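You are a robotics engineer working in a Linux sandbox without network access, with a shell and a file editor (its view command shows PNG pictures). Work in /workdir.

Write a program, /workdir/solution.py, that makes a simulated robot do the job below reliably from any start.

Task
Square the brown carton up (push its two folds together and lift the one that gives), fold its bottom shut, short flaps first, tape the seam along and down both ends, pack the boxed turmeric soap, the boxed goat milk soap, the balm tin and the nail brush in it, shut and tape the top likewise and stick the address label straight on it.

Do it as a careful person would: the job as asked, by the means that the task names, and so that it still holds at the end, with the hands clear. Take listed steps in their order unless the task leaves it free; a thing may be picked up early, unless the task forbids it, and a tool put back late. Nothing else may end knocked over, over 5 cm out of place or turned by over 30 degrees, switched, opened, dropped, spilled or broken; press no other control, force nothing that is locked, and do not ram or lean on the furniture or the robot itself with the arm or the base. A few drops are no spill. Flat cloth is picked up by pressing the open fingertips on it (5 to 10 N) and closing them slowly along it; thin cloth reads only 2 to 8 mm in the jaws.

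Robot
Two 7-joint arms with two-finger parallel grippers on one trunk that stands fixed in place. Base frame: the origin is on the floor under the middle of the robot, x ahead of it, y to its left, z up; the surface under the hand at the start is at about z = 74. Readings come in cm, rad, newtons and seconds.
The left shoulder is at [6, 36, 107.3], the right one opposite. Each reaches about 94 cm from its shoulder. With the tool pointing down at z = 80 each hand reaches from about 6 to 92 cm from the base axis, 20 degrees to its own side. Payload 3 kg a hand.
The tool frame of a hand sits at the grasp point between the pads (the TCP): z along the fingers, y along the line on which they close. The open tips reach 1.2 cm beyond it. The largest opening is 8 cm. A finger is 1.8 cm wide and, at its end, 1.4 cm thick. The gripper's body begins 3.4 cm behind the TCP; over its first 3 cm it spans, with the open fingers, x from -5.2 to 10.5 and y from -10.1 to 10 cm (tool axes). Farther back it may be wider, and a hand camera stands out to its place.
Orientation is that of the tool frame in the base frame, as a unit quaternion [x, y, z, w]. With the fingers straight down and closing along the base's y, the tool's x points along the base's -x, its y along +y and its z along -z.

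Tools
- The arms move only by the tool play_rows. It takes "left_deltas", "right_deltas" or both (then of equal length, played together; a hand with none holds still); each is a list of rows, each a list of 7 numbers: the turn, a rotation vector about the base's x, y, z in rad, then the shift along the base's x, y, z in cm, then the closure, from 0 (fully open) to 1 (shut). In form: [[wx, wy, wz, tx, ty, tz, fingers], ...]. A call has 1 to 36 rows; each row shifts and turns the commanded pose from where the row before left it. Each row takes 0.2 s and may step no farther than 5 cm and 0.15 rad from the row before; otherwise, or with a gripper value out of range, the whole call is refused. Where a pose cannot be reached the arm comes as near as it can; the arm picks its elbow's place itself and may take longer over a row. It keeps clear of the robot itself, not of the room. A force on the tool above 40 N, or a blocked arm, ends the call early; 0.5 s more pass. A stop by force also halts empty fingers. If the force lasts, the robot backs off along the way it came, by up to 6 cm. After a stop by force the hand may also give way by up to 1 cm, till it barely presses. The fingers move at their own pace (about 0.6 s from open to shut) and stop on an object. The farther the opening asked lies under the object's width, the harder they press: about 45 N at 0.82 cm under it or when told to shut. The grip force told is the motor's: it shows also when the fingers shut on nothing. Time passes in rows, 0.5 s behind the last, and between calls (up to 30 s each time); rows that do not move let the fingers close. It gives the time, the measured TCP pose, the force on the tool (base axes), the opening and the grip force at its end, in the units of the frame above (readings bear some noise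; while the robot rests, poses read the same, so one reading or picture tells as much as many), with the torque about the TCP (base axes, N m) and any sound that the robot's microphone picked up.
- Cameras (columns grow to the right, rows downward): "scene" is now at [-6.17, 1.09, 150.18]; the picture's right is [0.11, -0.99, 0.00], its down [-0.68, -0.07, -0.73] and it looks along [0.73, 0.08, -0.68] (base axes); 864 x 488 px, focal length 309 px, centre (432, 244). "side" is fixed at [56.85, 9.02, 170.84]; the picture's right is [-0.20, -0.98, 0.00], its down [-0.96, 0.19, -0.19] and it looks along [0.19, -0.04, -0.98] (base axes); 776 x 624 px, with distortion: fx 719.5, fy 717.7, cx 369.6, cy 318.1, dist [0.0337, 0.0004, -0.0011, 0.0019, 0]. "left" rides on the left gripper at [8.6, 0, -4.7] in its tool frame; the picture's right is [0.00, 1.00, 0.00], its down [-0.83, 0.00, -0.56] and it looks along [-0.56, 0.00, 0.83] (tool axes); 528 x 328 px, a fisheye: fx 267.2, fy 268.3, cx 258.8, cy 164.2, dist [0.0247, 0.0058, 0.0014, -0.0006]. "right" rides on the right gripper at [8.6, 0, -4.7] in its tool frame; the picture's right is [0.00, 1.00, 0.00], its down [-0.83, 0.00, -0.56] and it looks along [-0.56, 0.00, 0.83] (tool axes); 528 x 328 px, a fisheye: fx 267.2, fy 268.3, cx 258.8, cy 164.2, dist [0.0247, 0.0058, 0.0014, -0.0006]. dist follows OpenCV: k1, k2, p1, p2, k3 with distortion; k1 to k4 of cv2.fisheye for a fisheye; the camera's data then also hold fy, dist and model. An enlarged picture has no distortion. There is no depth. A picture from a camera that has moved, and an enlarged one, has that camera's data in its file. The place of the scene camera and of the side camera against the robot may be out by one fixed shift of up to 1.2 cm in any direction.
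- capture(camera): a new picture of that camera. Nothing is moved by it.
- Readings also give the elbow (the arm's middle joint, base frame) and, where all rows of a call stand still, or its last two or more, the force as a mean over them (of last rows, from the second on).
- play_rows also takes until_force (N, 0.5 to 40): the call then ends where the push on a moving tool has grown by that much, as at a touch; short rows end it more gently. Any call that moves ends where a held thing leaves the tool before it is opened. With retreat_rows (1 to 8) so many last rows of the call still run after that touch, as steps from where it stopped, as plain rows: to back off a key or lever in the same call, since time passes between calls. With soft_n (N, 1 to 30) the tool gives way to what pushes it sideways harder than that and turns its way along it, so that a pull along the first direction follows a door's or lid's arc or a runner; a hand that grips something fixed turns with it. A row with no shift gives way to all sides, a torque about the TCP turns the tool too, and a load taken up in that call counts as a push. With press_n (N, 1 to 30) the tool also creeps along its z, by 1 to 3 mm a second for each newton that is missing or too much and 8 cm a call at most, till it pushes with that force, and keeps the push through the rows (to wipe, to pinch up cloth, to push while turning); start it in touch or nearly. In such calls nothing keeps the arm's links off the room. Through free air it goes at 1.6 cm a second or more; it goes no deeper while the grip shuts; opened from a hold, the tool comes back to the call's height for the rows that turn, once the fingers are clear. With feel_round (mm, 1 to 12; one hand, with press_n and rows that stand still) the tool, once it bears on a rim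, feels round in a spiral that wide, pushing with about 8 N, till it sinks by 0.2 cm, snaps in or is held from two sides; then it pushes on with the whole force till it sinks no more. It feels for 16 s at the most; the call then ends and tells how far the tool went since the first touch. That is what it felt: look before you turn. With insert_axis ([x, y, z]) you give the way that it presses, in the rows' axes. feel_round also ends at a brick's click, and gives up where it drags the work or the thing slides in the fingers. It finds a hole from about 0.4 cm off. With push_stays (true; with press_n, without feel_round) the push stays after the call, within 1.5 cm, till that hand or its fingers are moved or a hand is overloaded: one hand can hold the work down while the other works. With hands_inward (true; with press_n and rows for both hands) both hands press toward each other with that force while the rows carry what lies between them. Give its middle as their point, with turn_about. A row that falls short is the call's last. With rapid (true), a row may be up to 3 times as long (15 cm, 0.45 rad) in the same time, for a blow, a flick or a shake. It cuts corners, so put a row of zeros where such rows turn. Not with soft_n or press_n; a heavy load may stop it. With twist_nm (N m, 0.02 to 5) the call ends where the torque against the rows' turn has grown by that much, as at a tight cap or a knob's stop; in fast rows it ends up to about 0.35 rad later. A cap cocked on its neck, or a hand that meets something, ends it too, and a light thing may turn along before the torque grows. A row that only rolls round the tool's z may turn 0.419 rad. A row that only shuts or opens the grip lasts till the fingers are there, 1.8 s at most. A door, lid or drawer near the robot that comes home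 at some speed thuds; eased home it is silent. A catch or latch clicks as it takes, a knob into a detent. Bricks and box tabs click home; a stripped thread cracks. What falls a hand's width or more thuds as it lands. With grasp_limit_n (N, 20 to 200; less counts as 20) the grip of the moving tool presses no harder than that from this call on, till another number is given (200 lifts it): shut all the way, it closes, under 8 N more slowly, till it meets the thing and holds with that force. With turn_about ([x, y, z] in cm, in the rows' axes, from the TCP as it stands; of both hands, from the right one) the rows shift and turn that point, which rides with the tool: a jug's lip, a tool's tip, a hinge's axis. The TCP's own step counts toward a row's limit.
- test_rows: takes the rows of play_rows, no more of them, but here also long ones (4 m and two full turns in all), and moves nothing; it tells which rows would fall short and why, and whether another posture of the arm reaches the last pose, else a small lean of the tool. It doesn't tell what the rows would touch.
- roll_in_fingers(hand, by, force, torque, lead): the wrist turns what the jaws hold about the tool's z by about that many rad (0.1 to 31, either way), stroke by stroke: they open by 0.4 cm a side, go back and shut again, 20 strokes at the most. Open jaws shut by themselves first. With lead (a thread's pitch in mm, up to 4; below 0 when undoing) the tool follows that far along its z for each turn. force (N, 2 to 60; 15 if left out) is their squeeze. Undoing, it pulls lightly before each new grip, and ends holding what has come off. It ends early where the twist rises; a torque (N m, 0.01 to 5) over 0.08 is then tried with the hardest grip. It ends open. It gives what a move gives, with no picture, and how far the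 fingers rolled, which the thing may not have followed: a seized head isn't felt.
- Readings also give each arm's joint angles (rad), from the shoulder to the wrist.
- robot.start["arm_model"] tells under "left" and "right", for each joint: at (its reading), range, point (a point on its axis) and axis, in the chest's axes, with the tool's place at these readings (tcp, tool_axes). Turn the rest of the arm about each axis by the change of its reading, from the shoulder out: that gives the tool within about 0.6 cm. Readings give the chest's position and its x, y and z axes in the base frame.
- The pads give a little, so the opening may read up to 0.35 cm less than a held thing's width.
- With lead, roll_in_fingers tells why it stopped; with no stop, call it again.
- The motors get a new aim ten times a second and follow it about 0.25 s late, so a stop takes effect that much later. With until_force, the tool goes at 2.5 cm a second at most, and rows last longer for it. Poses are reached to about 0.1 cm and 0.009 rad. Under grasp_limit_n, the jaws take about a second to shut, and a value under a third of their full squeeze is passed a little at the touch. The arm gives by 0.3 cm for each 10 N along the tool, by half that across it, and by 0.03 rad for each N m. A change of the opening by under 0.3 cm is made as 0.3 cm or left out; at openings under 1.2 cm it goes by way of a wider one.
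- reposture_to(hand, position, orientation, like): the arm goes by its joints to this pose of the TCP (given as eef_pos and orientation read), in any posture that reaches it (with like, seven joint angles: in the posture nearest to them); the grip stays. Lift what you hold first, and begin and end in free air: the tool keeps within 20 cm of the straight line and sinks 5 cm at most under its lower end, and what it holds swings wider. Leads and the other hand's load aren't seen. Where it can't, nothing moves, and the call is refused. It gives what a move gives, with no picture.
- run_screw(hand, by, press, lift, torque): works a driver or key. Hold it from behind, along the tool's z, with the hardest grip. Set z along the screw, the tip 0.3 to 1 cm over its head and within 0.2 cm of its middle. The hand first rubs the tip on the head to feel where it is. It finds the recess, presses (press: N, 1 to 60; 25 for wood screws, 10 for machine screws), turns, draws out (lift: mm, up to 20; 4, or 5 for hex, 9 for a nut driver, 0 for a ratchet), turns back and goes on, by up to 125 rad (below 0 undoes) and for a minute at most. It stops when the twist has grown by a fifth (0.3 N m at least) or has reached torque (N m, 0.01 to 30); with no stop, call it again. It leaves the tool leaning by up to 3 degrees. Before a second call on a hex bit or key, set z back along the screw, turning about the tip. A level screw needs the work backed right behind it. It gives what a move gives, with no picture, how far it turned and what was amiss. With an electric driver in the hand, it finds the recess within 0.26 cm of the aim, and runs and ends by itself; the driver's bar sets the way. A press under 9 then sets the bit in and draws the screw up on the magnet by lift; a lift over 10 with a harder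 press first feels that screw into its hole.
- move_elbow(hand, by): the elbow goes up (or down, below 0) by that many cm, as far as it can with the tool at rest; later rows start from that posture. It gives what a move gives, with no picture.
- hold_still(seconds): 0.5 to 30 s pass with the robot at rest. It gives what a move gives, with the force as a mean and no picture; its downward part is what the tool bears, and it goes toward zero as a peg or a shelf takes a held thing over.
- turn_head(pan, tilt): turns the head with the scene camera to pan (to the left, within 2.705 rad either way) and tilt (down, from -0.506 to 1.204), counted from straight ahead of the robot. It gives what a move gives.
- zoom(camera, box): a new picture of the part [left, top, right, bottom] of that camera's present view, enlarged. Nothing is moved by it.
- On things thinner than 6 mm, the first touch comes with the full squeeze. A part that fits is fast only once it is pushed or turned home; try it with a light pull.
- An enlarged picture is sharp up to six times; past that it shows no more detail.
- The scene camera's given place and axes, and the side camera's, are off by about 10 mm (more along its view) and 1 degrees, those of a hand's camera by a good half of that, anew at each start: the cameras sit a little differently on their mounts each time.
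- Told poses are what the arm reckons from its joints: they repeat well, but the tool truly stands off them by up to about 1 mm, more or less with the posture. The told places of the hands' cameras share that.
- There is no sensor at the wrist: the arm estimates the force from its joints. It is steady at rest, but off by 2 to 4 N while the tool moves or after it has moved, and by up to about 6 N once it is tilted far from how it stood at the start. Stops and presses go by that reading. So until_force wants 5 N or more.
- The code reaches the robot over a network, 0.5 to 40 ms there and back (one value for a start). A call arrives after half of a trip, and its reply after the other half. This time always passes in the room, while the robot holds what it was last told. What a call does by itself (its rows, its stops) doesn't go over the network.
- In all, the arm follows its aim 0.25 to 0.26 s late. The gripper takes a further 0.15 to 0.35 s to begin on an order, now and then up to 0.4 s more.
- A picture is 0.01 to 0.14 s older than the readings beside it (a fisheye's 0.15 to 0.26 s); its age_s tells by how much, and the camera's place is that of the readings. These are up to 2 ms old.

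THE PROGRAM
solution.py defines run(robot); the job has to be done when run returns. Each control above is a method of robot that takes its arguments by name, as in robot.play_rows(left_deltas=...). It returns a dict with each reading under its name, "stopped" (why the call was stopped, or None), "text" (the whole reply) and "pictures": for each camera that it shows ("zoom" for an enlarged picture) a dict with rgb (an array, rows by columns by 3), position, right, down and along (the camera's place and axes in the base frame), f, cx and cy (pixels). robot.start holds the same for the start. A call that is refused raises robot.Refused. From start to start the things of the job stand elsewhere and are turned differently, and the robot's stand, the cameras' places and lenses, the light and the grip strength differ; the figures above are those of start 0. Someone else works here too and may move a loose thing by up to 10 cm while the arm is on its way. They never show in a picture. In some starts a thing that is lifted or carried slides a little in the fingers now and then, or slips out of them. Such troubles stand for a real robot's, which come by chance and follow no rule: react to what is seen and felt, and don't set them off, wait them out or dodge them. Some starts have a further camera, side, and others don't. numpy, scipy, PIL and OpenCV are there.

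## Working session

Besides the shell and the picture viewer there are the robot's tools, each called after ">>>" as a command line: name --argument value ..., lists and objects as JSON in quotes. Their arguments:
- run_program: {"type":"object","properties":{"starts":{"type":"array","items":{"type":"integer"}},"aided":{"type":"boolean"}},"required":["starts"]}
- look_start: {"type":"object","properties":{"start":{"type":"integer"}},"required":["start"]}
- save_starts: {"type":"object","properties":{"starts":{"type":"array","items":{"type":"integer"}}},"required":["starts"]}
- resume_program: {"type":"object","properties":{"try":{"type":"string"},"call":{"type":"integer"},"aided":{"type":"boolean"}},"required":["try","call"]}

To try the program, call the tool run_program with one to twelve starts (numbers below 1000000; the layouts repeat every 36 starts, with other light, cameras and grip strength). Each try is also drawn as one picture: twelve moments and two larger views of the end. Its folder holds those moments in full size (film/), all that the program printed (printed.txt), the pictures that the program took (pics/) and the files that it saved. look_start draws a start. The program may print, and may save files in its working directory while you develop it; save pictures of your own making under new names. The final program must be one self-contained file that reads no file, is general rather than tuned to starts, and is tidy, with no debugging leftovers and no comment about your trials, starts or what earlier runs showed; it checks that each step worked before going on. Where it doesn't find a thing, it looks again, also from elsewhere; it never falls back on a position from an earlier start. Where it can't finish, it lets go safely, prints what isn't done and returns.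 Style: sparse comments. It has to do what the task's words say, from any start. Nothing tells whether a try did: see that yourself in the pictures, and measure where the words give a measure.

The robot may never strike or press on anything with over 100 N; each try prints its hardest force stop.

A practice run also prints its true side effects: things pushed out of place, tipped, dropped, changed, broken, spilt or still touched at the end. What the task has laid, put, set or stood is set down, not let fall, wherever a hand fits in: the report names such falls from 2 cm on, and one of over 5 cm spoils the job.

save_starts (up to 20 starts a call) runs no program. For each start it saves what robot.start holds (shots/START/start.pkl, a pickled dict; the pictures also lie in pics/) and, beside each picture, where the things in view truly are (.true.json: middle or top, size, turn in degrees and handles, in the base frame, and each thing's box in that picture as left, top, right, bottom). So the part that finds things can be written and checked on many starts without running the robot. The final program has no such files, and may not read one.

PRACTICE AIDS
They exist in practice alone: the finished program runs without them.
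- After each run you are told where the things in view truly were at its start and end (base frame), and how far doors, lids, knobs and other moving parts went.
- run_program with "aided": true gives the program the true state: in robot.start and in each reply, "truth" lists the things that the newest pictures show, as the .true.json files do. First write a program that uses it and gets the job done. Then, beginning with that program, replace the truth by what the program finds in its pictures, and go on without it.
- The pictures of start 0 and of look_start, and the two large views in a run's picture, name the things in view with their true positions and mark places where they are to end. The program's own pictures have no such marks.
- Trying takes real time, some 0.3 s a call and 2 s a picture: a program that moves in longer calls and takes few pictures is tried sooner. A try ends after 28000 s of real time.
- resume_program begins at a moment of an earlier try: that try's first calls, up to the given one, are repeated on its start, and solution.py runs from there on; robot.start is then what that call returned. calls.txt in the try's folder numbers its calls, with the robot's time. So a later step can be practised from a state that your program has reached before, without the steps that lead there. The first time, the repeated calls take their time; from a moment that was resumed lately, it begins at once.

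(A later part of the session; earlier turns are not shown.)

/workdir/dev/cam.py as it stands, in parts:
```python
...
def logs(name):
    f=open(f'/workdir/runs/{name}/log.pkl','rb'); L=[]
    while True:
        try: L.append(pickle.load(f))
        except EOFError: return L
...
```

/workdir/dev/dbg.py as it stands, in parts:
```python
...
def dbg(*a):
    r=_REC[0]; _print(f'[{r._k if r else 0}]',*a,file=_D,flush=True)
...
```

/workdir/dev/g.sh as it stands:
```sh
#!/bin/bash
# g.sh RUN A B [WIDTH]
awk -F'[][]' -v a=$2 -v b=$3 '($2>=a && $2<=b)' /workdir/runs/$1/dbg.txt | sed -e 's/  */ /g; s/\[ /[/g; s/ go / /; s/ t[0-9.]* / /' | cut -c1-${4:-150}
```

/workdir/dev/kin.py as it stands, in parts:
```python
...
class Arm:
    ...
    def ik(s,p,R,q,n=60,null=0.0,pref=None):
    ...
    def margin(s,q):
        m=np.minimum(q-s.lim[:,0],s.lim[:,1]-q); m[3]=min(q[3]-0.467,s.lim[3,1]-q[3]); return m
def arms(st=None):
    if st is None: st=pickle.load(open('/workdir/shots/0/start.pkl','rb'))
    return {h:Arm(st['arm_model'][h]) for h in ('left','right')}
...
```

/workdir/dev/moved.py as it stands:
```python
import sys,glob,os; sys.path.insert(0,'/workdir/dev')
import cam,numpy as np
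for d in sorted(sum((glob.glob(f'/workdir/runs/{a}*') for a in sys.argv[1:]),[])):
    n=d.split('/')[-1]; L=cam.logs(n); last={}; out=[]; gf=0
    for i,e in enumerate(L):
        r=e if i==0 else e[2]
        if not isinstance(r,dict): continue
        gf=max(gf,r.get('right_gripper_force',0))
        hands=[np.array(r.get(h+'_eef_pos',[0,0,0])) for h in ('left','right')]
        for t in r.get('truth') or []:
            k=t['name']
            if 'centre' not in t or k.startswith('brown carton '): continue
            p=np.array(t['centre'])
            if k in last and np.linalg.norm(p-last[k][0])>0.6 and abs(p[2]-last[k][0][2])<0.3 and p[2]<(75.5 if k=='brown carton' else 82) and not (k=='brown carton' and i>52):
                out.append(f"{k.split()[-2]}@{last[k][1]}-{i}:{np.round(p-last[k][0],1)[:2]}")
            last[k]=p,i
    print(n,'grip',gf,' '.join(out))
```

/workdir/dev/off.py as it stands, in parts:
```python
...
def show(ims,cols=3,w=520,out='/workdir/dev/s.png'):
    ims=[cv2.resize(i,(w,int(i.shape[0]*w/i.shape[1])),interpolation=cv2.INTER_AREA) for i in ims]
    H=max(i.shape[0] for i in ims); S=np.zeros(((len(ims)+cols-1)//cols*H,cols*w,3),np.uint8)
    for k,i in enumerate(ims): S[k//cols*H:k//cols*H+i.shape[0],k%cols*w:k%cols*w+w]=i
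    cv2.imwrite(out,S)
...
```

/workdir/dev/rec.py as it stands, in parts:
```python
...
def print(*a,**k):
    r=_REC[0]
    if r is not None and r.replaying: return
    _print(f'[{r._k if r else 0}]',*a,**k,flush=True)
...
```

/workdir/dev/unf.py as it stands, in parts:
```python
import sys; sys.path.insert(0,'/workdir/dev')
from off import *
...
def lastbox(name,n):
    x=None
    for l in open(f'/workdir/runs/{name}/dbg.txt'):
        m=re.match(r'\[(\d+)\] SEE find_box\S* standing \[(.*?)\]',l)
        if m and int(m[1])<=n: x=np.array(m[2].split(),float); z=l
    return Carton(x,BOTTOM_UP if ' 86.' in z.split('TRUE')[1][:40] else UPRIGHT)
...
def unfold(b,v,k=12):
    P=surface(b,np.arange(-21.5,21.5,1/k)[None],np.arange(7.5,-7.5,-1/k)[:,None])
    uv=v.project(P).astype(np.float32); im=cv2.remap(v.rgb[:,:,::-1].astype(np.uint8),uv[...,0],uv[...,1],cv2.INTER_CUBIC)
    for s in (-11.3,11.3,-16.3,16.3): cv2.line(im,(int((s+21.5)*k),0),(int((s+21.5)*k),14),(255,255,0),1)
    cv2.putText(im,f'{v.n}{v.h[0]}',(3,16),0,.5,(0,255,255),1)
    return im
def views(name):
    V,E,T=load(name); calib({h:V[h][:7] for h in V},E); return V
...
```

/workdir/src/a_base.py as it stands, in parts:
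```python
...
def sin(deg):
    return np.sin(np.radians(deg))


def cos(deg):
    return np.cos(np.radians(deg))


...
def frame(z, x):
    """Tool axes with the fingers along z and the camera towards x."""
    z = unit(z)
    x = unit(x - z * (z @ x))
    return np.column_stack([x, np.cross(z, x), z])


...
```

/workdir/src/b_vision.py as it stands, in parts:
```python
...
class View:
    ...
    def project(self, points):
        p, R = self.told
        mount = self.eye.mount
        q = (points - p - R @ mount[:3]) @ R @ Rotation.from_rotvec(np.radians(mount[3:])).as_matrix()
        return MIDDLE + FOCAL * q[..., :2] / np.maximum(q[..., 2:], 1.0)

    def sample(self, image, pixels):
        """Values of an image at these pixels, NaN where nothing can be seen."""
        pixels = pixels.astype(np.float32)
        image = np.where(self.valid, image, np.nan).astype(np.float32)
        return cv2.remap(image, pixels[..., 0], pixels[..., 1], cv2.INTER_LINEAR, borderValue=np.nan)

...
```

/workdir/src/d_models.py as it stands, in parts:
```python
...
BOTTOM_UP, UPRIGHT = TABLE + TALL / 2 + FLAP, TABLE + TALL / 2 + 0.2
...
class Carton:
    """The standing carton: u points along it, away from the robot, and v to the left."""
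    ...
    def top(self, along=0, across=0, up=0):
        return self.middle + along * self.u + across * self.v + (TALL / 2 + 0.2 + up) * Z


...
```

```bash
cd /workdir; dev/g.sh 074_start51 241 258 200; ls runs/074_start51/pics | head
```

```text
[241] turn_over:981 l [66.23 5.87 85.2 ] F[4 8 -3] w3.58 e36 r [60.62 -11.88 85.36] F[-2 -10 3] w3.63
[242] turn_over:987 l [66.35 5.88 86.93] F[3 6 -5] w3.63 e36 r [60.68 -11.87 87.18] F[-2 -9 2] w3.63
[242] T ([67.7, 3.7, 87.0], -26.0, 90, [75.7, 98.2]) [-0.11, -0.07, -0.27] [0.2, -0.28, 0.09] [('front top flap', 1.4), ('back top flap', 0.4), ('left top flap', 0.1)]
[244] turn_over:987 l [66.67 5.8 87.86] F[4 9 -3] w3.64 e36 r [61.03 -11.96 88.09] F[-1 -10 1] w3.63
[244] T ([68.0, 3.6, 87.6], -20.0, 90, [75.8, 99.4]) [0.15, 0.01, -0.48] [0.21, -0.12, 0.12] [('front top flap', 1.4), ('back top flap', 0.4), ('left top flap', 0.1)]
[245] turn_over:987 l [66.93 5.7 88.42] F[3 6 -3] w3.63 e35 r [61.32 -12.06 88.71] F[-2 -10 1] w3.63
[245] T ([68.2, 3.6, 87.8], -18.0, 90, [75.8, 99.8]) [0.06, -0.22, -0.36] [0.06, -0.38, 0.13] [('front top flap', 1.4), ('back top flap', 0.4), ('left top flap', 0.1)]
[247] turn_over:987 l [67.24 5.6 88.61] F[2 8 -5] w3.63 e35 r [61.65 -12.2 88.81] F[-2 -11 2] w3.63
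[247] T ([68.3, 3.5, 87.6], -19.0, 90, [75.8, 99.4]) [-0.1, 0.12, -0.28] [0.13, -0.08, -0.04] [('front top flap', 1.4), ('back top flap', 0.4), ('left top flap', 0.1)]
[248] turn_over:987 l [67.55 5.47 88.41] F[5 7 -2] w3.6 e34 r [61.83 -12.19 88.54] F[-4 -10 1] w3.6
[248] T ([65.7, 4.3, 82.9], -17.0, 89, [74.0, 91.7]) [-0.06, 0.24, -0.32] [0.11, -0.02, 0.06] [('back top flap', 0.4), ('front top flap', 1.4), ('left top flap', 0.1)]
[249] turn_over:987 l [67.77 5.37 87.79] F[3 5 -2] w3.6 e34 r [62.09 -12.28 87.94] F[-4 -8 1] w3.6
[249] T ([58.5, 6.6, 80.7], -17.0, 89, [73.2, 88.2]) [-0.13, 0.16, -0.21] [0.05, -0.26, 0.13] [('back top flap', 0.4), ('front top flap', 1.4), ('left top flap', 0.1)]
[250] turn_over:987 l [68.11 5.21 86.53] F[4 5 -3] w3.6 e33 r [62.41 -12.39 86.67] F[-2 -8 1] w3.6
[250] T ([55.7, 7.7, 80.4], -19.0, 90, [74.1, 86.8]) [-0.14, 0.12, -0.22] [0.09, -0.21, 0.2] [('back top flap', 0.4), ('front top flap', 1.4), ('left top flap', 0.1)]
[251] turn_over:987 l [68.51 5.11 84.39] F[4 4 -3] w3.6 e33 r [62.76 -12.45 84.5 ] F[-2 -8 2] w3.6
[251] T ([55.2, 7.9, 81.2], -19.0, 90, [75.6, 86.8]) [-0.34, 0.11, -0.4] [-0.12, -0.22, 0.19] [('back top flap', 0.4), ('front top flap', 1.4), ('left top flap', 0.1)]
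[252] turn_over:987 l [68.73 5.06 82.52] F[5 6 -4] w3.58 e32 r [63.01 -12.6 82.67] F[-4 -9 3] w3.6
[252] T ([55.2, 7.9, 81.2], -19.0, 90, [74.4, 88.1]) [-0.39, 0.15, -0.29] [-0.02, -0.07, -0.05] [('back top flap', 0.4), ('front top flap', 1.4), ('left top flap', 0.1)]
[253] turn_over:991 l [69.08 6.26 81.02] F[4 -2 -1] w3.6 e33 r [62.62 -13.78 81.19] F[-2 -2 2] w3.6 >> heard: thud
[254] turn_over:992 l [71.58 13.69 98.81] F[2 0 -2] w3.6 e34 r [60.39 -21.38 99. ] F[-2 -3 1] w3.6
[255] turn_over:992 l [71.87 14.64 101.49] F[1 2 -1] w3.6 e34 r [60.17 -22.32 101.62] F[-1 -2 2] w3.6
[256] find_box:687 l [71.25 12.49 101.82] F[1 -1 -1] w0.0 e33 r [60.81 -20.09 101.94] F[-1 -2 1] w0.0
[257] find_box:687 l [70.52 9.93 102.16] F[1 0 -2] w0.0 e31 r [61.61 -17.57 102.3 ] F[0 -2 0] w0.0
[258] find_box:687 l [69.7 7.44 102.42] F[2 2 2] w0.0 e30 r [62.32 -15.1 102.61] F[-1 -2 0] w0.0
281_left.json
281_left.png
284_left.json
284_left.png
300_left.json
300_left.png
301_right.json
301_right.png
304_left.json
304_left.png
```

```bash
cd /workdir && python3 - <<'E'
import sys,re; sys.path.insert(0,'dev')
import cam,kin,numpy as np
np.set_printoptions(precision=2,suppress=True,linewidth=200)
A=kin.arms()
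for s in (76,59,55,54,53,61):
    name=f'073_start{s}'; L=cam.logs(name)
    i=[int(m[1]) for l in open(f'runs/{name}/dbg.txt') for m in [re.match(r'\[(\d+)\]\s+go stow:1194',l)] if m][0]
    r=L[i][2]; q=np.array(r['left_joint angles']); P=A['left'].fk(q)[2]
    T={t['name']:t for t in r['truth']}
    print(s,i,r['left_eef_pos'],q,'j6',P[5].round(0),'R',np.round(r['right_eef_pos']),[(k[13:18],t['now']) for k,t in T.items() if 'top flap' in k],'leant' in r['text'])
E
grep -c "out of reach" runs/07[023]*/dbg.txt | grep -v ":0"; grep -h "out of reach" runs/07[023]*/dbg.txt | awk '{print $3}' | sort | uniq -c; python3 dev/moved.py 073 | sed -e 's/\(turmeric\|milk\)@[0-9-]*:\[-0.[0-9] -1.[0-9 ]*\]//g' | cut -c1-220; grep -h "leant" runs/073_start76/dbg.txt | head -1 | cut -c100-500
```

```text
76 302 [68.71, -7.83, 77.22] [0.34 1.08 0.29 1.26 0.25 0.74 1.59] j6 [62.  3. 96.] R [ 64. -25. 105.] [('back ', -55.2), ('right', -1.4)] True
59 290 [68.76, -8.61, 77.07] [0.38 1.1  0.26 1.21 0.29 0.78 1.56] j6 [63.  2. 96.] R [ 63. -25. 105.] [('back ', -54.6), ('right', -0.3)] True
55 294 [71.39, -9.31, 76.96] [0.38 1.23 0.27 0.97 0.23 0.89 1.61] j6 [66.  2. 96.] R [ 66. -26. 105.] [('back ', -54.4), ('right', -0.3)] True
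54 285 [64.69, -7.77, 76.67] [0.44 0.97 0.18 1.44 0.45 0.69 1.47] j6 [59.  2. 96.] R [ 59. -25. 105.] [('back ', -54.5), ('left ', -5.1)] False
53 295 [63.05, -7.16, 76.68] [0.43 0.92 0.2  1.54 0.47 0.63 1.46] j6 [57.  3. 96.] R [ 58. -24. 104.] [('back ', -57.0), ('left ', -7.4)] False
61 384 [65.1, -7.87, 76.63] [0.45 0.98 0.17 1.43 0.47 0.69 1.47] j6 [59.  2. 96.] R [ 60. -25. 105.] [('back ', -55.7), ('left ', -6.8)] False
runs/070_start21/dbg.txt:3
runs/070_start26/dbg.txt:5
runs/070_start3/dbg.txt:3
runs/072_start40/dbg.txt:2
runs/072_start41/dbg.txt:3
runs/072_start42/dbg.txt:3
runs/072_start43/dbg.txt:4
runs/072_start46/dbg.txt:3
runs/072_start48/dbg.txt:1
runs/072_start49/dbg.txt:4
runs/072_start50/dbg.txt:3
runs/073_start51/dbg.txt:1
runs/073_start52/dbg.txt:10
runs/073_start53/dbg.txt:3
runs/073_start54/dbg.txt:3
runs/073_start55/dbg.txt:10
runs/073_start56/dbg.txt:2
runs/073_start58/dbg.txt:3
runs/073_start59/dbg.txt:9
runs/073_start60/dbg.txt:1
runs/073_start61/dbg.txt:4
runs/073_start76/dbg.txt:7
runs/073_start81/dbg.txt:12
      6 circle_round:872
      3 crease_short_flaps:893
      4 crease_short_flaps:895
      2 crease_short_flaps:897
      2 draw_in:883
     13 find_box:687
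     18 find_label:1215
     28 find_label:1221
      2 let_go:649
      2 let_go:650
      2 spread_flaps:938
      8 spread_flaps:939
      4 spread_flaps:941
      5 survey:708
073_start51 grip 39.6  
073_start52 grip 25.7 brown@50-51:[-8.3  2. ]  
073_start53 grip 37.9 brown@51-52:[-5.2  4. ]  
073_start54 grip 38.7 brown@49-50:[-9.5  2. ]  
073_start55 grip 43.8 brown@51-52:[-9.9 -0.1]   balm@337-338:[-5.7  3.8]
073_start56 grip 24.8 brown@51-52:[-10.4   3.9]  
073_start58 grip 26.7 brown@50-51:[-10.9   2.3]  
073_start59 grip 31.6 brown@49-50:[-9.6  3.2]  milk@301-302:[ 0.4 -6.4] 
073_start60 grip 25.8  
073_start61 grip 38.6  
073_start76 grip 38.8  
073_start81 grip 31.7 brown@50-51:[-9.5 -0.6]  
something, up to 23 N
```

```bash
cd /workdir && cat > dev/t.py <<'E'
import sys; sys.path.insert(0,'/workdir/dev')
from unf import *
ims=[]
for s in (52,58,60,61):
    name=f'073_start{s}'; V=views(name)
    n=[int(l[1:l.index(']')]) for l in open(f'/workdir/runs/{name}/dbg.txt') if 'TAPED' in l][0]
    b=lastbox(name,n); l=[v for v in V['left'] if v.n<=n][-2]; r=[v for v in V['right'] if v.n<=n][-2]
    for v,a in ((l,-11.3),(r,11.3)):
        pts=np.array([[[b.top(a,c,-d) for c in band] for band in ((-1,0,1),(3.6,4.4,5.2),(-3.6,-4.4,-5.2))] for d in np.linspace(1,3.6,7)])
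        R,B,Li=v.channels
        o=[]
        for im in (R-B,Li):
            bands=v.sample(im,v.project(pts.reshape(-1,3,3))).mean(1).reshape(-1,3); o.append(bands[:,0]-np.fmax(bands[:,1],bands[:,2]))
        print(s,a,*o)
    ims+=[unfold(b,l,10)[:,:130],unfold(b,r,10)[:,-130:]]
show(ims,8,150)
E
python3 dev/t.py
```

```text
52 -11.3 [0.76 0.75 0.73 0.7  0.73 0.71 0.72] [-0.17 -0.21 -0.19 -0.17 -0.18 -0.17 -0.17]
52 11.3 [-0.    0.   -0.   -0.01 -0.    0.    0.02] [-0.   -0.01 -0.01 -0.01 -0.01 -0.01 -0.02]
58 -11.3 [0.66 0.65 0.65 0.64 0.63 0.65 0.64] [-0.16 -0.2  -0.19 -0.17 -0.17 -0.18 -0.17]
58 11.3 [-0.02 -0.02 -0.02 -0.01 -0.01 -0.01 -0.01] [-0.07 -0.08 -0.07 -0.07 -0.05 -0.06 -0.05]
60 -11.3 [0.74 0.72 0.66 0.09 0.01 0.01 0.01] [-0.17 -0.2  -0.2  -0.04  0.   -0.   -0.01]
60 11.3 [0.77 0.8  0.77 0.74 0.76 0.77 0.78] [-0.19 -0.19 -0.18 -0.17 -0.18 -0.18 -0.19]
61 -11.3 [0.74 0.71 0.69 0.69 0.68 0.68 0.66] [-0.16 -0.19 -0.19 -0.18 -0.16 -0.17 -0.16]
61 11.3 [-0.01 -0.01 -0.01 -0.01  0.    0.   -0.  ] [-0.11 -0.12 -0.09 -0.09 -0.09 -0.08 -0.09]
```

View /workdir/dev/s.png

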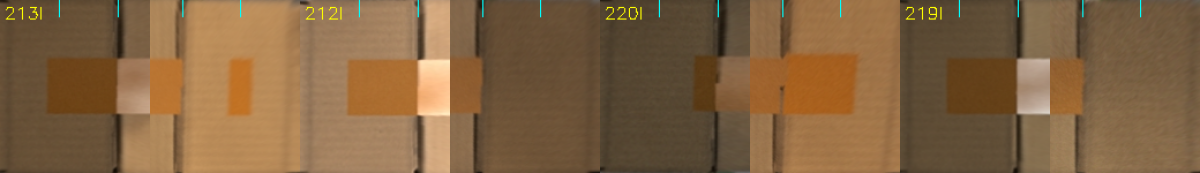

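```bash
cd /workdir && python3 - <<'E'
import sys,re,glob; sys.path.insert(0,'dev')
import cam,numpy as np
from scipy.spatial.transform import Rotation as Ro
np.set_printoptions(precision=2,suppress=True,linewidth=220)
for d in sorted(glob.glob('runs/073*')):
    name=d[5:]; L=cam.logs(name); groups=[]; last=-9
    for l in open(d+'/dbg.txt'):
        m=re.match(r'\[(\d+)\]\s+go meet_wall',l)
        if m:
            i=int(m[1])
            if i!=last+1: groups.append([])
            groups[-1].append(i); last=i
    for k,g in enumerate(groups[:2] if name[-2:] not in ('52','60') else groups[:4]):
        tw=[];gap=None
        for i in g+[g[-1]+1]:
            r=L[i][2]; T={t['name']:t for t in r['truth']}
            v=np.array([0.3,0.953,0]); tw.append((-1 if k%2==0 else 1)*np.array(r['right_ft_torque'])@v)
        print(name[-2:],'far ' if k%2==0 else 'near',g[0],np.array(tw[:-1]),'then %.2f'%tw[-1])
E
python3 - <<'E'
import sys,re,glob; sys.path.insert(0,'/workdir/dev')
import cam,numpy as np
for d in sorted(glob.glob('/workdir/runs/07[23]*')):
    name=d.split('/')[-1]
    if 'DONE pack' not in open(d+'/dbg.txt').read(): continue
    n=[int(l[1:l.index(']')]) for l in open(d+'/dbg.txt') if 'DONE pack' in l][0]
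    L=cam.logs(name); T={}
    for i in range(n-2,n+1): T.update({t['name']:t for t in L[i][2].get('truth',[])})
    c=T['brown carton inside']; y=np.radians(c['yaw']); v=np.array([-np.sin(y),np.cos(y),0])
    print(name[-2:],[(k[6:9],round(float((np.array(T[k]['centre'])-c['top'])@v),1)) for k in ('boxed turmeric soap','boxed goat milk soap','balm tin','nail brush') if k in T],T.get('balm tin',{}).get('tilt'))
E
```

```text
51 far  167 [ 0.14  0.15  0.12  0.06 -0.01  0.12  0.54] then 0.89
51 near 194 [0.15 0.15 0.24 0.44 0.63] then 0.76
52 far  163 [-0.03 -0.07 -0.07  0.05 -0.02  0.    0.16  0.52] then 0.53
52 near 190 [0.19 0.22 0.58 0.66] then 0.70
52 far  249 [-0.06  0.11  0.1  -0.05 -0.06 -0.06  0.06  0.35] then 0.82
52 near 277 [0.21 0.46 0.48 0.77] then 0.72
53 far  168 [-0.44 -0.38 -0.39 -0.36 -0.35 -0.37 -0.18  0.08] then 0.32
53 near 196 [0.66 0.67 0.84 1.1 ] then 1.05
54 far  162 [-0.02 -0.02 -0.02  0.    0.04  0.31  0.75] then 0.96
54 near 189 [0.37 0.33 0.43 0.68 0.81] then 0.85
55 far  165 [-0.36 -0.37 -0.42 -0.43 -0.4  -0.34  0.09] then 0.61
55 near 193 [0.56 0.54 0.58 0.95] then 1.00
56 far  165 [-0.27 -0.2  -0.17 -0.24 -0.28 -0.2   0.15] then 0.42
56 near 191 [0.49 0.48 0.73 0.93] then 0.66
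58 far  165 [0.13 0.06 0.2  0.04 0.07 0.1  0.45] then 0.90
58 near 190 [ 0.05 -0.07  0.13  0.27  0.51] then 0.38
59 far  164 [-0.33 -0.2  -0.27 -0.23 -0.01  0.09] then 0.45
59 near 188 [0.32 0.43 0.73] then 0.87
60 far  172 [-0.09 -0.07 -0.03 -0.13  0.22  0.64] then 0.69
60 near 197 [0.2  0.24 0.3  0.6 ] then 0.59
60 far  256 [-0.05 -0.12 -0.04  0.12  0.34] then 0.60
60 near 280 [0.21 0.24 0.21 0.35 0.59 0.57 0.75] then 0.71
61 far  168 [0.02 0.27 0.22 0.28 0.31 0.46] then 0.97
61 near 195 [ 0.2   0.02  0.03 -0.    0.42] then 0.46
76 far  168 [0.15 0.08 0.17 0.19 0.09 0.07 0.16 0.47 0.8 ] then 0.97
76 near 196 [0.12 0.42 0.62] then 0.82
81 far  163 [-0.14 -0.14 -0.05 -0.12 -0.21 -0.13 -0.02  0.27] then 0.66
81 near 191 [0.37 0.48 0.67 0.81] then 0.88
41 [('tur', -2.9), ('goa', -3.5), ('in', 4.3), ('rus', -1.7)] 0
42 [('tur', -2.7), ('goa', -3.5), ('in', 3.7), ('rus', -2.6)] 35
43 [('tur', -3.2), ('goa', -3.5), ('in', 4.1), ('rus', -2.1)] 0
46 [('tur', -3.0), ('goa', -3.6), ('in', 3.8), ('rus', -2.2)] 0
49 [('tur', -3.1), ('goa', -3.5), ('in', 3.8), ('rus', -2.5)] 0
50 [('tur', -3.1), ('goa', -3.5), ('in', 4.2), ('rus', -2.1)] 0
52 [('tur', -2.6), ('goa', -3.5), ('in', 4.1), ('rus', -1.7)] 0
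53 [('tur', -2.9), ('goa', -3.5), ('in', 3.8), ('rus', -2.2)] 0
54 [('tur', -3.0), ('goa', -3.4), ('in', 3.8), ('rus', -2.2)] 0
55 [('tur', -2.8), ('goa', -3.5), ('in', 3.9), ('rus', -1.8)] 0
56 [('tur', -2.7), ('goa', -3.5), ('in', 3.9), ('rus', -1.6)] 0
58 [('tur', -3.2), ('goa', -3.5), ('in', 4.2), ('rus', -2.1)] 0
59 [('tur', -3.1), ('goa', -3.5), ('in', 4.0), ('rus', -2.2)] 0
61 [('tur', -2.8), ('goa', -3.4), ('in', 4.1), ('rus', -2.2)] 0
76 [('tur', -2.2), ('goa', -3.5), ('in', 3.7), ('rus', -2.2)] 42
81 [('tur', -3.0), ('goa', -3.5), ('in', 4.1), ('rus', -2.2)] 0
```

```bash
cd /workdir && cat > dev/t.py <<'E'
import sys,re,glob; sys.path.insert(0,'/workdir/dev')
import cam,numpy as np
from scipy.spatial.transform import Rotation as Ro
np.set_printoptions(precision=2,suppress=True,linewidth=220)
def groups(name):
    G=[];last=-9
    for l in open(f'/workdir/runs/{name}/dbg.txt'):
        m=re.match(r'\[(\d+)\]\s+go meet_wall',l)
        if m:
            i=int(m[1])
            if i!=last+1: G.append([])
            G[-1].append(i); last=i
    return G
def state(r):
    T={t['name']:t for t in r['truth']}; c=T.get('brown carton inside'); g=T.get('red tape gun')
    p=np.array(r['right_eef_pos']); R=Ro.from_quat(r['right_orientation']).as_matrix()
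    y=np.radians((c['yaw']+90)%180-90); u=np.array([np.cos(y),np.sin(y),0]); v=np.array([-u[1],u[0],0])
    nose=-R[:,0]; face=np.cross(nose,v)*np.sign(np.cross(nose,v)@(u+[0,0,1]))
    ro=p+18.3*nose-3.45*face; top=91.4 if c['top'][2]>85 else 83.8
    o=f"along {(ro-c['top'])@u:.2f} across {(ro-c['top'])@v:.2f} up {ro[2]-top:.2f} slope {np.degrees(np.arctan2(-nose[2],nose@u)):.1f} lean {np.degrees(np.arcsin(R[:,2]@u)):.1f} M {np.array(r['right_ft_torque'])@v:.2f} Fu {np.array(r['right_force'])@u:.1f} Fz {r['right_force'][2]:.1f} box {c['top'][0]} LFz {r['left_force'][2]}"
    if g: o+=f" gun {R.T@(np.array(g['handles'][0])-p)} {R.T@(np.array(g['centre'])-p)}"
    return o
if __name__=='__main__':
  for s in sys.argv[2:]:
    name='073_start'+s; L=cam.logs(name); g=groups(name)[int(sys.argv[1])]
    for i in range(g[-1]-1,g[-1]+3): print(s,i,state(L[i][2]))
E
python3 dev/t.py 0 52 58 61 54 51 59 53 60; python3 dev/t.py 1 60 54 58
```

```text
52 169 along 12.39 across -1.83 up -3.88 slope 93.8 lean -0.2 M -0.17 Fu 0.6 Fz -4.4 box 66.3 LFz 21.5 gun [ 4.91 -0.01 -0.27] [-4.37  1.78  0.38]
52 170 along 12.39 across -1.88 up -3.95 slope 93.1 lean -0.1 M -0.52 Fu 2.3 Fz -3.6 box 66.3 LFz 21.7 gun [ 4.92 -0.02 -0.32] [-4.38  1.75  0.38]
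52 171 along 12.03 across -1.87 up -0.55 slope 93.0 lean 0.1 M -0.52 Fu 2.3 Fz -2.2 box 66.3 LFz 21.7 gun [ 5.01 -0.05 -0.23] [-4.38  1.82  0.4 ]
52 172 along 9.95 across -1.71 up 1.58 slope 86.1 lean 0.1 M -0.02 Fu -0.8 Fz -5.3 box 66.3 LFz 20.9 gun [ 4.89  0.01 -0.28] [-4.42  1.69  0.35]
58 170 along 12.40 across -0.21 up -4.14 slope 93.9 lean -0.1 M -0.10 Fu 1.4 Fz -3.1 box 66.5 LFz 18.8 gun [ 5.13 -0.02 -0.05] [-4.17  1.69  0.01]
58 171 along 12.35 across -0.21 up -4.15 slope 93.5 lean -0.0 M -0.45 Fu 2.3 Fz -2.7 box 66.5 LFz 19.3 gun [ 5.21 -0.03 -0.02] [-4.2   1.72  0.08]
58 172 along 12.22 across -0.29 up -0.99 slope 92.6 lean 0.1 M -0.91 Fu 3.9 Fz -2.6 box 66.5 LFz 18.9 gun [ 5.17 -0.05 -0.01] [-4.15  1.77  0.06]
58 173 along 10.25 across -0.19 up 1.34 slope 85.8 lean -0.1 M 0.05 Fu 0.0 Fz -1.6 box 66.5 LFz 18.5 gun [ 5.17 -0.02 -0.06] [-4.18  1.74  0.02]
61 172 along 12.49 across -0.32 up -3.87 slope 93.9 lean -0.3 M -0.31 Fu -1.6 Fz -4.7 box 65.5 LFz 20.6 gun [ 5.07  0.06 -0.05] [-4.24  1.76  0.01]
61 173 along 12.36 across -0.36 up -3.86 slope 93.6 lean -0.4 M -0.46 Fu 0.1 Fz -4.5 box 65.5 LFz 21.3 gun [ 5.13 -0.04 -0.04] [-4.28  1.76 -0.03]
61 174 along 12.33 across -0.40 up -0.59 slope 92.5 lean -0.2 M -0.97 Fu 1.8 Fz -4.4 box 65.5 LFz 21.2 gun [ 5.07  0.04 -0.02] [-4.27  1.74  0.03]
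61 175 along 10.40 across -0.34 up 1.71 slope 85.6 lean -0.1 M -0.34 Fu -1.2 Fz -4.0 box 65.5 LFz 20.8 gun [ 5.09  0.07 -0.07] [-4.26  1.69 -0.02]
54 167 along 12.42 across -0.54 up -4.16 slope 93.3 lean 0.2 M -0.31 Fu 2.5 Fz -4.1 box 65.7 LFz 20.5 gun [ 5.1  -0.02  0.14] [-4.32  1.7   0.18]
54 168 along 12.39 across -0.57 up -4.21 slope 93.0 lean 0.5 M -0.75 Fu 4.7 Fz -4.8 box 65.7 LFz 20.8 gun [ 5.03 -0.05  0.14] [-4.29  1.74  0.11]
54 169 along 12.11 across -0.62 up -0.92 slope 92.7 lean 0.4 M -0.96 Fu 4.9 Fz -5.4 box 65.7 LFz 20.9 gun [ 5.1  -0.17  0.13] [-4.22  1.78  0.1 ]
54 170 along 10.01 across -0.49 up 1.44 slope 86.0 lean -0.1 M 0.06 Fu -1.0 Fz -3.0 box 65.7 LFz 20.5 gun [4.98 0.02 0.1 ] [-4.36  1.68  0.17]
51 172 along 12.32 across -0.15 up -4.06 slope 93.7 lean -0.1 M -0.11 Fu 0.6 Fz -3.3 box 66.2 LFz 20.2 gun [5.23 0.   0.06] [-4.18  1.72 -0.01]
51 173 along 12.33 across -0.18 up -4.14 slope 93.2 lean -0.1 M -0.54 Fu 1.8 Fz -3.4 box 66.2 LFz 20.1 gun [5.17 0.05 0.02] [-4.15  1.76 -0.02]
51 174 along 12.28 across -0.25 up -0.88 slope 92.3 lean 0.2 M -0.89 Fu 4.5 Fz -4.0 box 66.2 LFz 20.5 gun [ 5.23 -0.05 -0.03] [-4.11  1.71  0.03]
51 175 along 10.03 across -0.07 up 1.41 slope 86.0 lean -0.1 M -0.02 Fu 0.2 Fz -2.9 box 66.2 LFz 20.1 gun [5.2  0.02 0.02] [-4.14  1.71 -0.02]
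59 168 along 12.53 across 0.11 up -4.02 slope 93.8 lean -0.6 M 0.02 Fu -1.8 Fz -4.0 box 65.4 LFz 22.7 gun [ 5.1  -0.03  0.04] [-4.3   1.74  0.11]
59 169 along 12.37 across 0.09 up -4.00 slope 93.5 lean -0.6 M -0.09 Fu 1.1 Fz -3.7 box 65.4 LFz 23.1 gun [5.06 0.02 0.09] [-4.25  1.74  0.16]
59 170 along 12.30 across 0.08 up -0.80 slope 92.8 lean -0.5 M -0.44 Fu 2.0 Fz -4.9 box 65.4 LFz 23.1 gun [5.   0.   0.05] [-4.33  1.69  0.12]
59 171 along 10.36 across 0.23 up 1.54 slope 85.8 lean -0.4 M 0.34 Fu -2.8 Fz -3.6 box 65.4 LFz 22.8 gun [5.07 0.01 0.06] [-4.28  1.71  0.17]
53 174 along 12.27 across -0.26 up -4.16 slope 93.6 lean 0.4 M 0.18 Fu 1.5 Fz -7.6 box 65.6 LFz 17.4 gun [5.12 0.04 0.05] [-4.18  1.8  -0.02]
53 175 along 12.25 across -0.25 up -4.24 slope 93.1 lean 0.4 M -0.08 Fu 3.0 Fz -7.7 box 65.6 LFz 17.5 gun [5.16 0.07 0.04] [-4.26  1.75 -0.06]
53 176 along 12.10 across -0.34 up -0.99 slope 92.4 lean 0.6 M -0.32 Fu 5.1 Fz -7.7 box 65.6 LFz 18.0 gun [ 5.15 -0.02 -0.  ] [-4.18  1.84  0.03]
53 177 along 9.87 across -0.20 up 1.32 slope 86.1 lean 0.0 M 0.35 Fu 0.3 Fz -7.9 box 65.6 LFz 17.6 gun [5.1  0.07 0.03] [-4.24  1.75 -0.03]
60 176 along 12.24 across -0.38 up -4.09 slope 93.4 lean -0.3 M -0.22 Fu 3.2 Fz -6.0 box 65.2 LFz 21.8 gun [ 5.03 -0.08  0.08] [-4.27  1.74  0.13]
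60 177 along 12.24 across -0.39 up -4.11 slope 93.0 lean -0.0 M -0.63 Fu 5.6 Fz -5.6 box 65.2 LFz 21.5 gun [5.03 0.02 0.02] [-4.3   1.65  0.12]
60 178 along 11.84 across -0.49 up -0.84 slope 92.8 lean -0.1 M -0.69 Fu 7.1 Fz -4.7 box 65.2 LFz 21.6 gun [ 5.03 -0.12  0.09] [-4.29  1.82  0.1 ]
60 179 along 9.73 across -0.37 up 1.44 slope 86.2 lean -0.3 M 0.11 Fu 4.9 Fz -4.1 box 65.2 LFz 21.4 gun [ 4.98 -0.04  0.02] [-4.35  1.66  0.11]
60 199 along -13.20 across -0.51 up -0.89 slope 27.7 lean 0.1 M 0.30 Fu 3.1 Fz -4.5 box 65.2 LFz 16.9 gun [ 5.02 -0.02  0.08] [-4.34  1.74  0.08]
60 200 along -13.12 across -0.49 up -0.99 slope 28.1 lean 0.2 M 0.60 Fu 0.6 Fz -4.6 box 65.2 LFz 16.5 gun [ 4.98 -0.02  0.04] [-4.31  1.66  0.1 ]
60 201 along -13.07 across -0.52 up -5.62 slope 28.3 lean 0.2 M 0.59 Fu -0.7 Fz -3.7 box 65.3 LFz 16.9 gun [5.   0.06 0.1 ] [-4.36  1.68  0.07]
60 202 along -13.00 across -0.49 up -5.53 slope 42.0 lean -0.2 M 0.56 Fu 1.0 Fz -5.8 box 65.3 LFz 16.4 gun [5.04 0.05 0.04] [-4.34  1.64  0.06]
54 192 along -12.92 across -0.43 up -1.14 slope 28.7 lean 0.8 M 0.68 Fu -2.5 Fz -4.4 box 65.8 LFz 13.2 gun [5.01 0.03 0.1 ] [-4.33  1.72  0.18]
54 193 along -12.83 across -0.35 up -1.20 slope 29.0 lean 0.6 M 0.82 Fu -4.6 Fz -4.7 box 65.8 LFz 13.3 gun [5.02 0.09 0.12] [-4.37  1.75  0.17]
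54 194 along -12.78 across -0.39 up -5.88 slope 29.2 lean 0.6 M 0.85 Fu -4.8 Fz -3.6 box 65.9 LFz 12.8 gun [5.01 0.13 0.1 ] [-4.42  1.73  0.16]
54 195 along -12.66 across -0.45 up -5.69 slope 42.9 lean 0.6 M 0.65 Fu -2.3 Fz -5.0 box 65.9 LFz 12.7 gun [5.02 0.15 0.12] [-4.29  1.69  0.15]
58 193 along -12.54 across -0.18 up -1.03 slope 28.3 lean 0.9 M 0.26 Fu -3.7 Fz -0.6 box 66.5 LFz 15.3 gun [ 5.22  0.04 -0.06] [-4.16  1.69  0.09]
58 194 along -12.47 across -0.18 up -1.10 slope 28.7 lean 0.8 M 0.51 Fu -5.9 Fz -1.2 box 66.6 LFz 15.0 gun [ 5.2   0.09 -0.08] [-4.19  1.59  0.03]
58 195 along -12.26 across -0.16 up -5.75 slope 28.5 lean 0.7 M 0.38 Fu -3.8 Fz -1.8 box 66.6 LFz 15.0 gun [ 5.18  0.15 -0.01] [-4.21  1.48 -0.04]
58 196 along -12.06 across -0.22 up -5.59 slope 42.1 lean 0.6 M 0.28 Fu -1.7 Fz -2.8 box 66.6 LFz 15.6 gun [ 5.17  0.12 -0.03] [-4.27  1.52 -0.03]
```

```bash
cd /workdir && python3 dev/t.py 2 58 61 52 | cut -c1-175; python3 - <<'E'
import sys; sys.path.insert(0,'dev')
from off import *
import kin
A=kin.arms()['right']
L=cam.logs('073_start54'); q=np.array(L[167][2]['right_joint angles'])
for H in (BOTTOM_UP,UPRIGHT):
  for cx in (65.8,67.5):
    b=Carton([cx,-4.5,-17,90,0,0,0,0],H); o=[]
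    for slope in (94,100,106,112,120):
        nose,face=b.u*cos(slope)-Z*sin(slope),b.u*sin(slope)+Z*cos(slope)
        p,R=b.top(14,0,-4.2)-18.3*nose+3.45*face,frame(b.v,-nose)
        q2,e=A.ik(p,R,q,n=200,null=0.1); o.append(f'{slope}: e{e:.1f} j4 {q2[3]:.2f} m{A.margin(q2).min():.2f}')
    print(H,cx,*o,sep=' | ')
E
```

```text
58 275 along 12.43 across 0.69 up -4.37 slope 93.6 lean -0.1 M -0.35 Fu 1.4 Fz -2.7 box 66.6 LFz 22.1 gun [ 5.14 -0.06  0.01] [-4.27  1.68 -0.16]
58 276 along 12.41 across 0.58 up -4.37 slope 93.2 lean -0.1 M -0.85 Fu 2.6 Fz -3.1 box 66.6 LFz 21.8 gun [ 5.11 -0.07 -0.06] [-4.21  1.69 -0.15]
58 277 along 12.05 across 0.58 up -1.06 slope 93.0 lean 0.0 M -0.82 Fu 3.5 Fz -1.2 box 66.6 LFz 22.0 gun [ 5.07 -0.15 -0.05] [-4.24  1.8  -0.16]
58 278 along 10.03 across 0.62 up 1.28 slope 86.2 lean -0.3 M 0.10 Fu 0.8 Fz -0.1 box 66.6 LFz 21.6 gun [ 5.06 -0.06 -0.04] [-4.28  1.7  -0.11]
61 261 along 12.39 across 0.26 up -4.04 slope 93.3 lean -0.4 M -0.53 Fu 1.2 Fz -5.4 box 65.5 LFz 22.5 gun [ 5.08 -0.05 -0.04] [-4.24  1.75 -0.01]
61 262 along 12.39 across 0.34 up -4.06 slope 92.9 lean -0.2 M -0.92 Fu 3.5 Fz -4.9 box 65.5 LFz 22.5 gun [ 5.07  0.02 -0.03] [-4.26  1.73  0.06]
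61 263 along 12.16 across 0.16 up -0.78 slope 92.4 lean -0.1 M -1.09 Fu 2.8 Fz -6.1 box 65.5 LFz 22.9 gun [ 5.14 -0.04 -0.01] [-4.19  1.81  0.05]
61 264 along 9.96 across 0.38 up 1.56 slope 85.8 lean -0.3 M -0.23 Fu -0.1 Fz -5.1 box 65.5 LFz 22.8 gun [ 5.05  0.02 -0.06] [-4.3   1.72  0.04]
52 255 along 12.29 across -0.30 up -4.24 slope 93.8 lean -0.1 M -0.06 Fu -2.1 Fz -3.6 box 66.5 LFz 22.2 gun [ 5.22  0.03 -0.05] [-4.09  1.72 -0.09]
52 256 along 12.30 across -0.34 up -4.32 slope 93.2 lean -0.0 M -0.35 Fu 1.6 Fz -4.3 box 66.5 LFz 22.4 gun [5.25 0.04 0.01] [-4.07  1.76 -0.09]
52 257 along 12.09 across -0.38 up -1.06 slope 92.7 lean 0.1 M -0.83 Fu 2.5 Fz -6.0 box 66.5 LFz 22.6 gun [ 5.25 -0.07  0.01] [-4.07  1.76 -0.03]
52 258 along 9.95 across -0.33 up 1.25 slope 86.3 lean 0.1 M 0.03 Fu -2.4 Fz -3.7 box 66.5 LFz 22.2 gun [ 5.28 -0.05 -0.04] [-4.15  1.76 -0.03]
86.39999999999999 | 65.8 | 94: e0.0 j4 1.33 m0.86 | 100: e0.0 j4 1.23 m0.76 | 106: e0.0 j4 1.11 m0.64 | 112: e0.0 j4 0.97 m0.51 | 120: e0.0 j4 0.73 m0.26
86.39999999999999 | 67.5 | 94: e0.0 j4 1.23 m0.76 | 100: e0.0 j4 1.11 m0.64 | 106: e0.0 j4 0.97 m0.50 | 112: e0.0 j4 0.78 m0.32 | 120: e0.7 j4 0.41 m-0.06
79.0 | 65.8 | 94: e0.0 j4 1.30 m0.76 | 100: e0.0 j4 1.18 m0.69 | 106: e0.0 j4 1.05 m0.59 | 112: e0.0 j4 0.90 m0.43 | 120: e0.0 j4 0.48 m0.01
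79.0 | 67.5 | 94: e0.0 j4 1.19 m0.70 | 100: e0.0 j4 1.06 m0.59 | 106: e0.0 j4 0.90 m0.43 | 112: e0.0 j4 0.65 m0.18 | 120: e2.3 j4 0.64 m0.11
```

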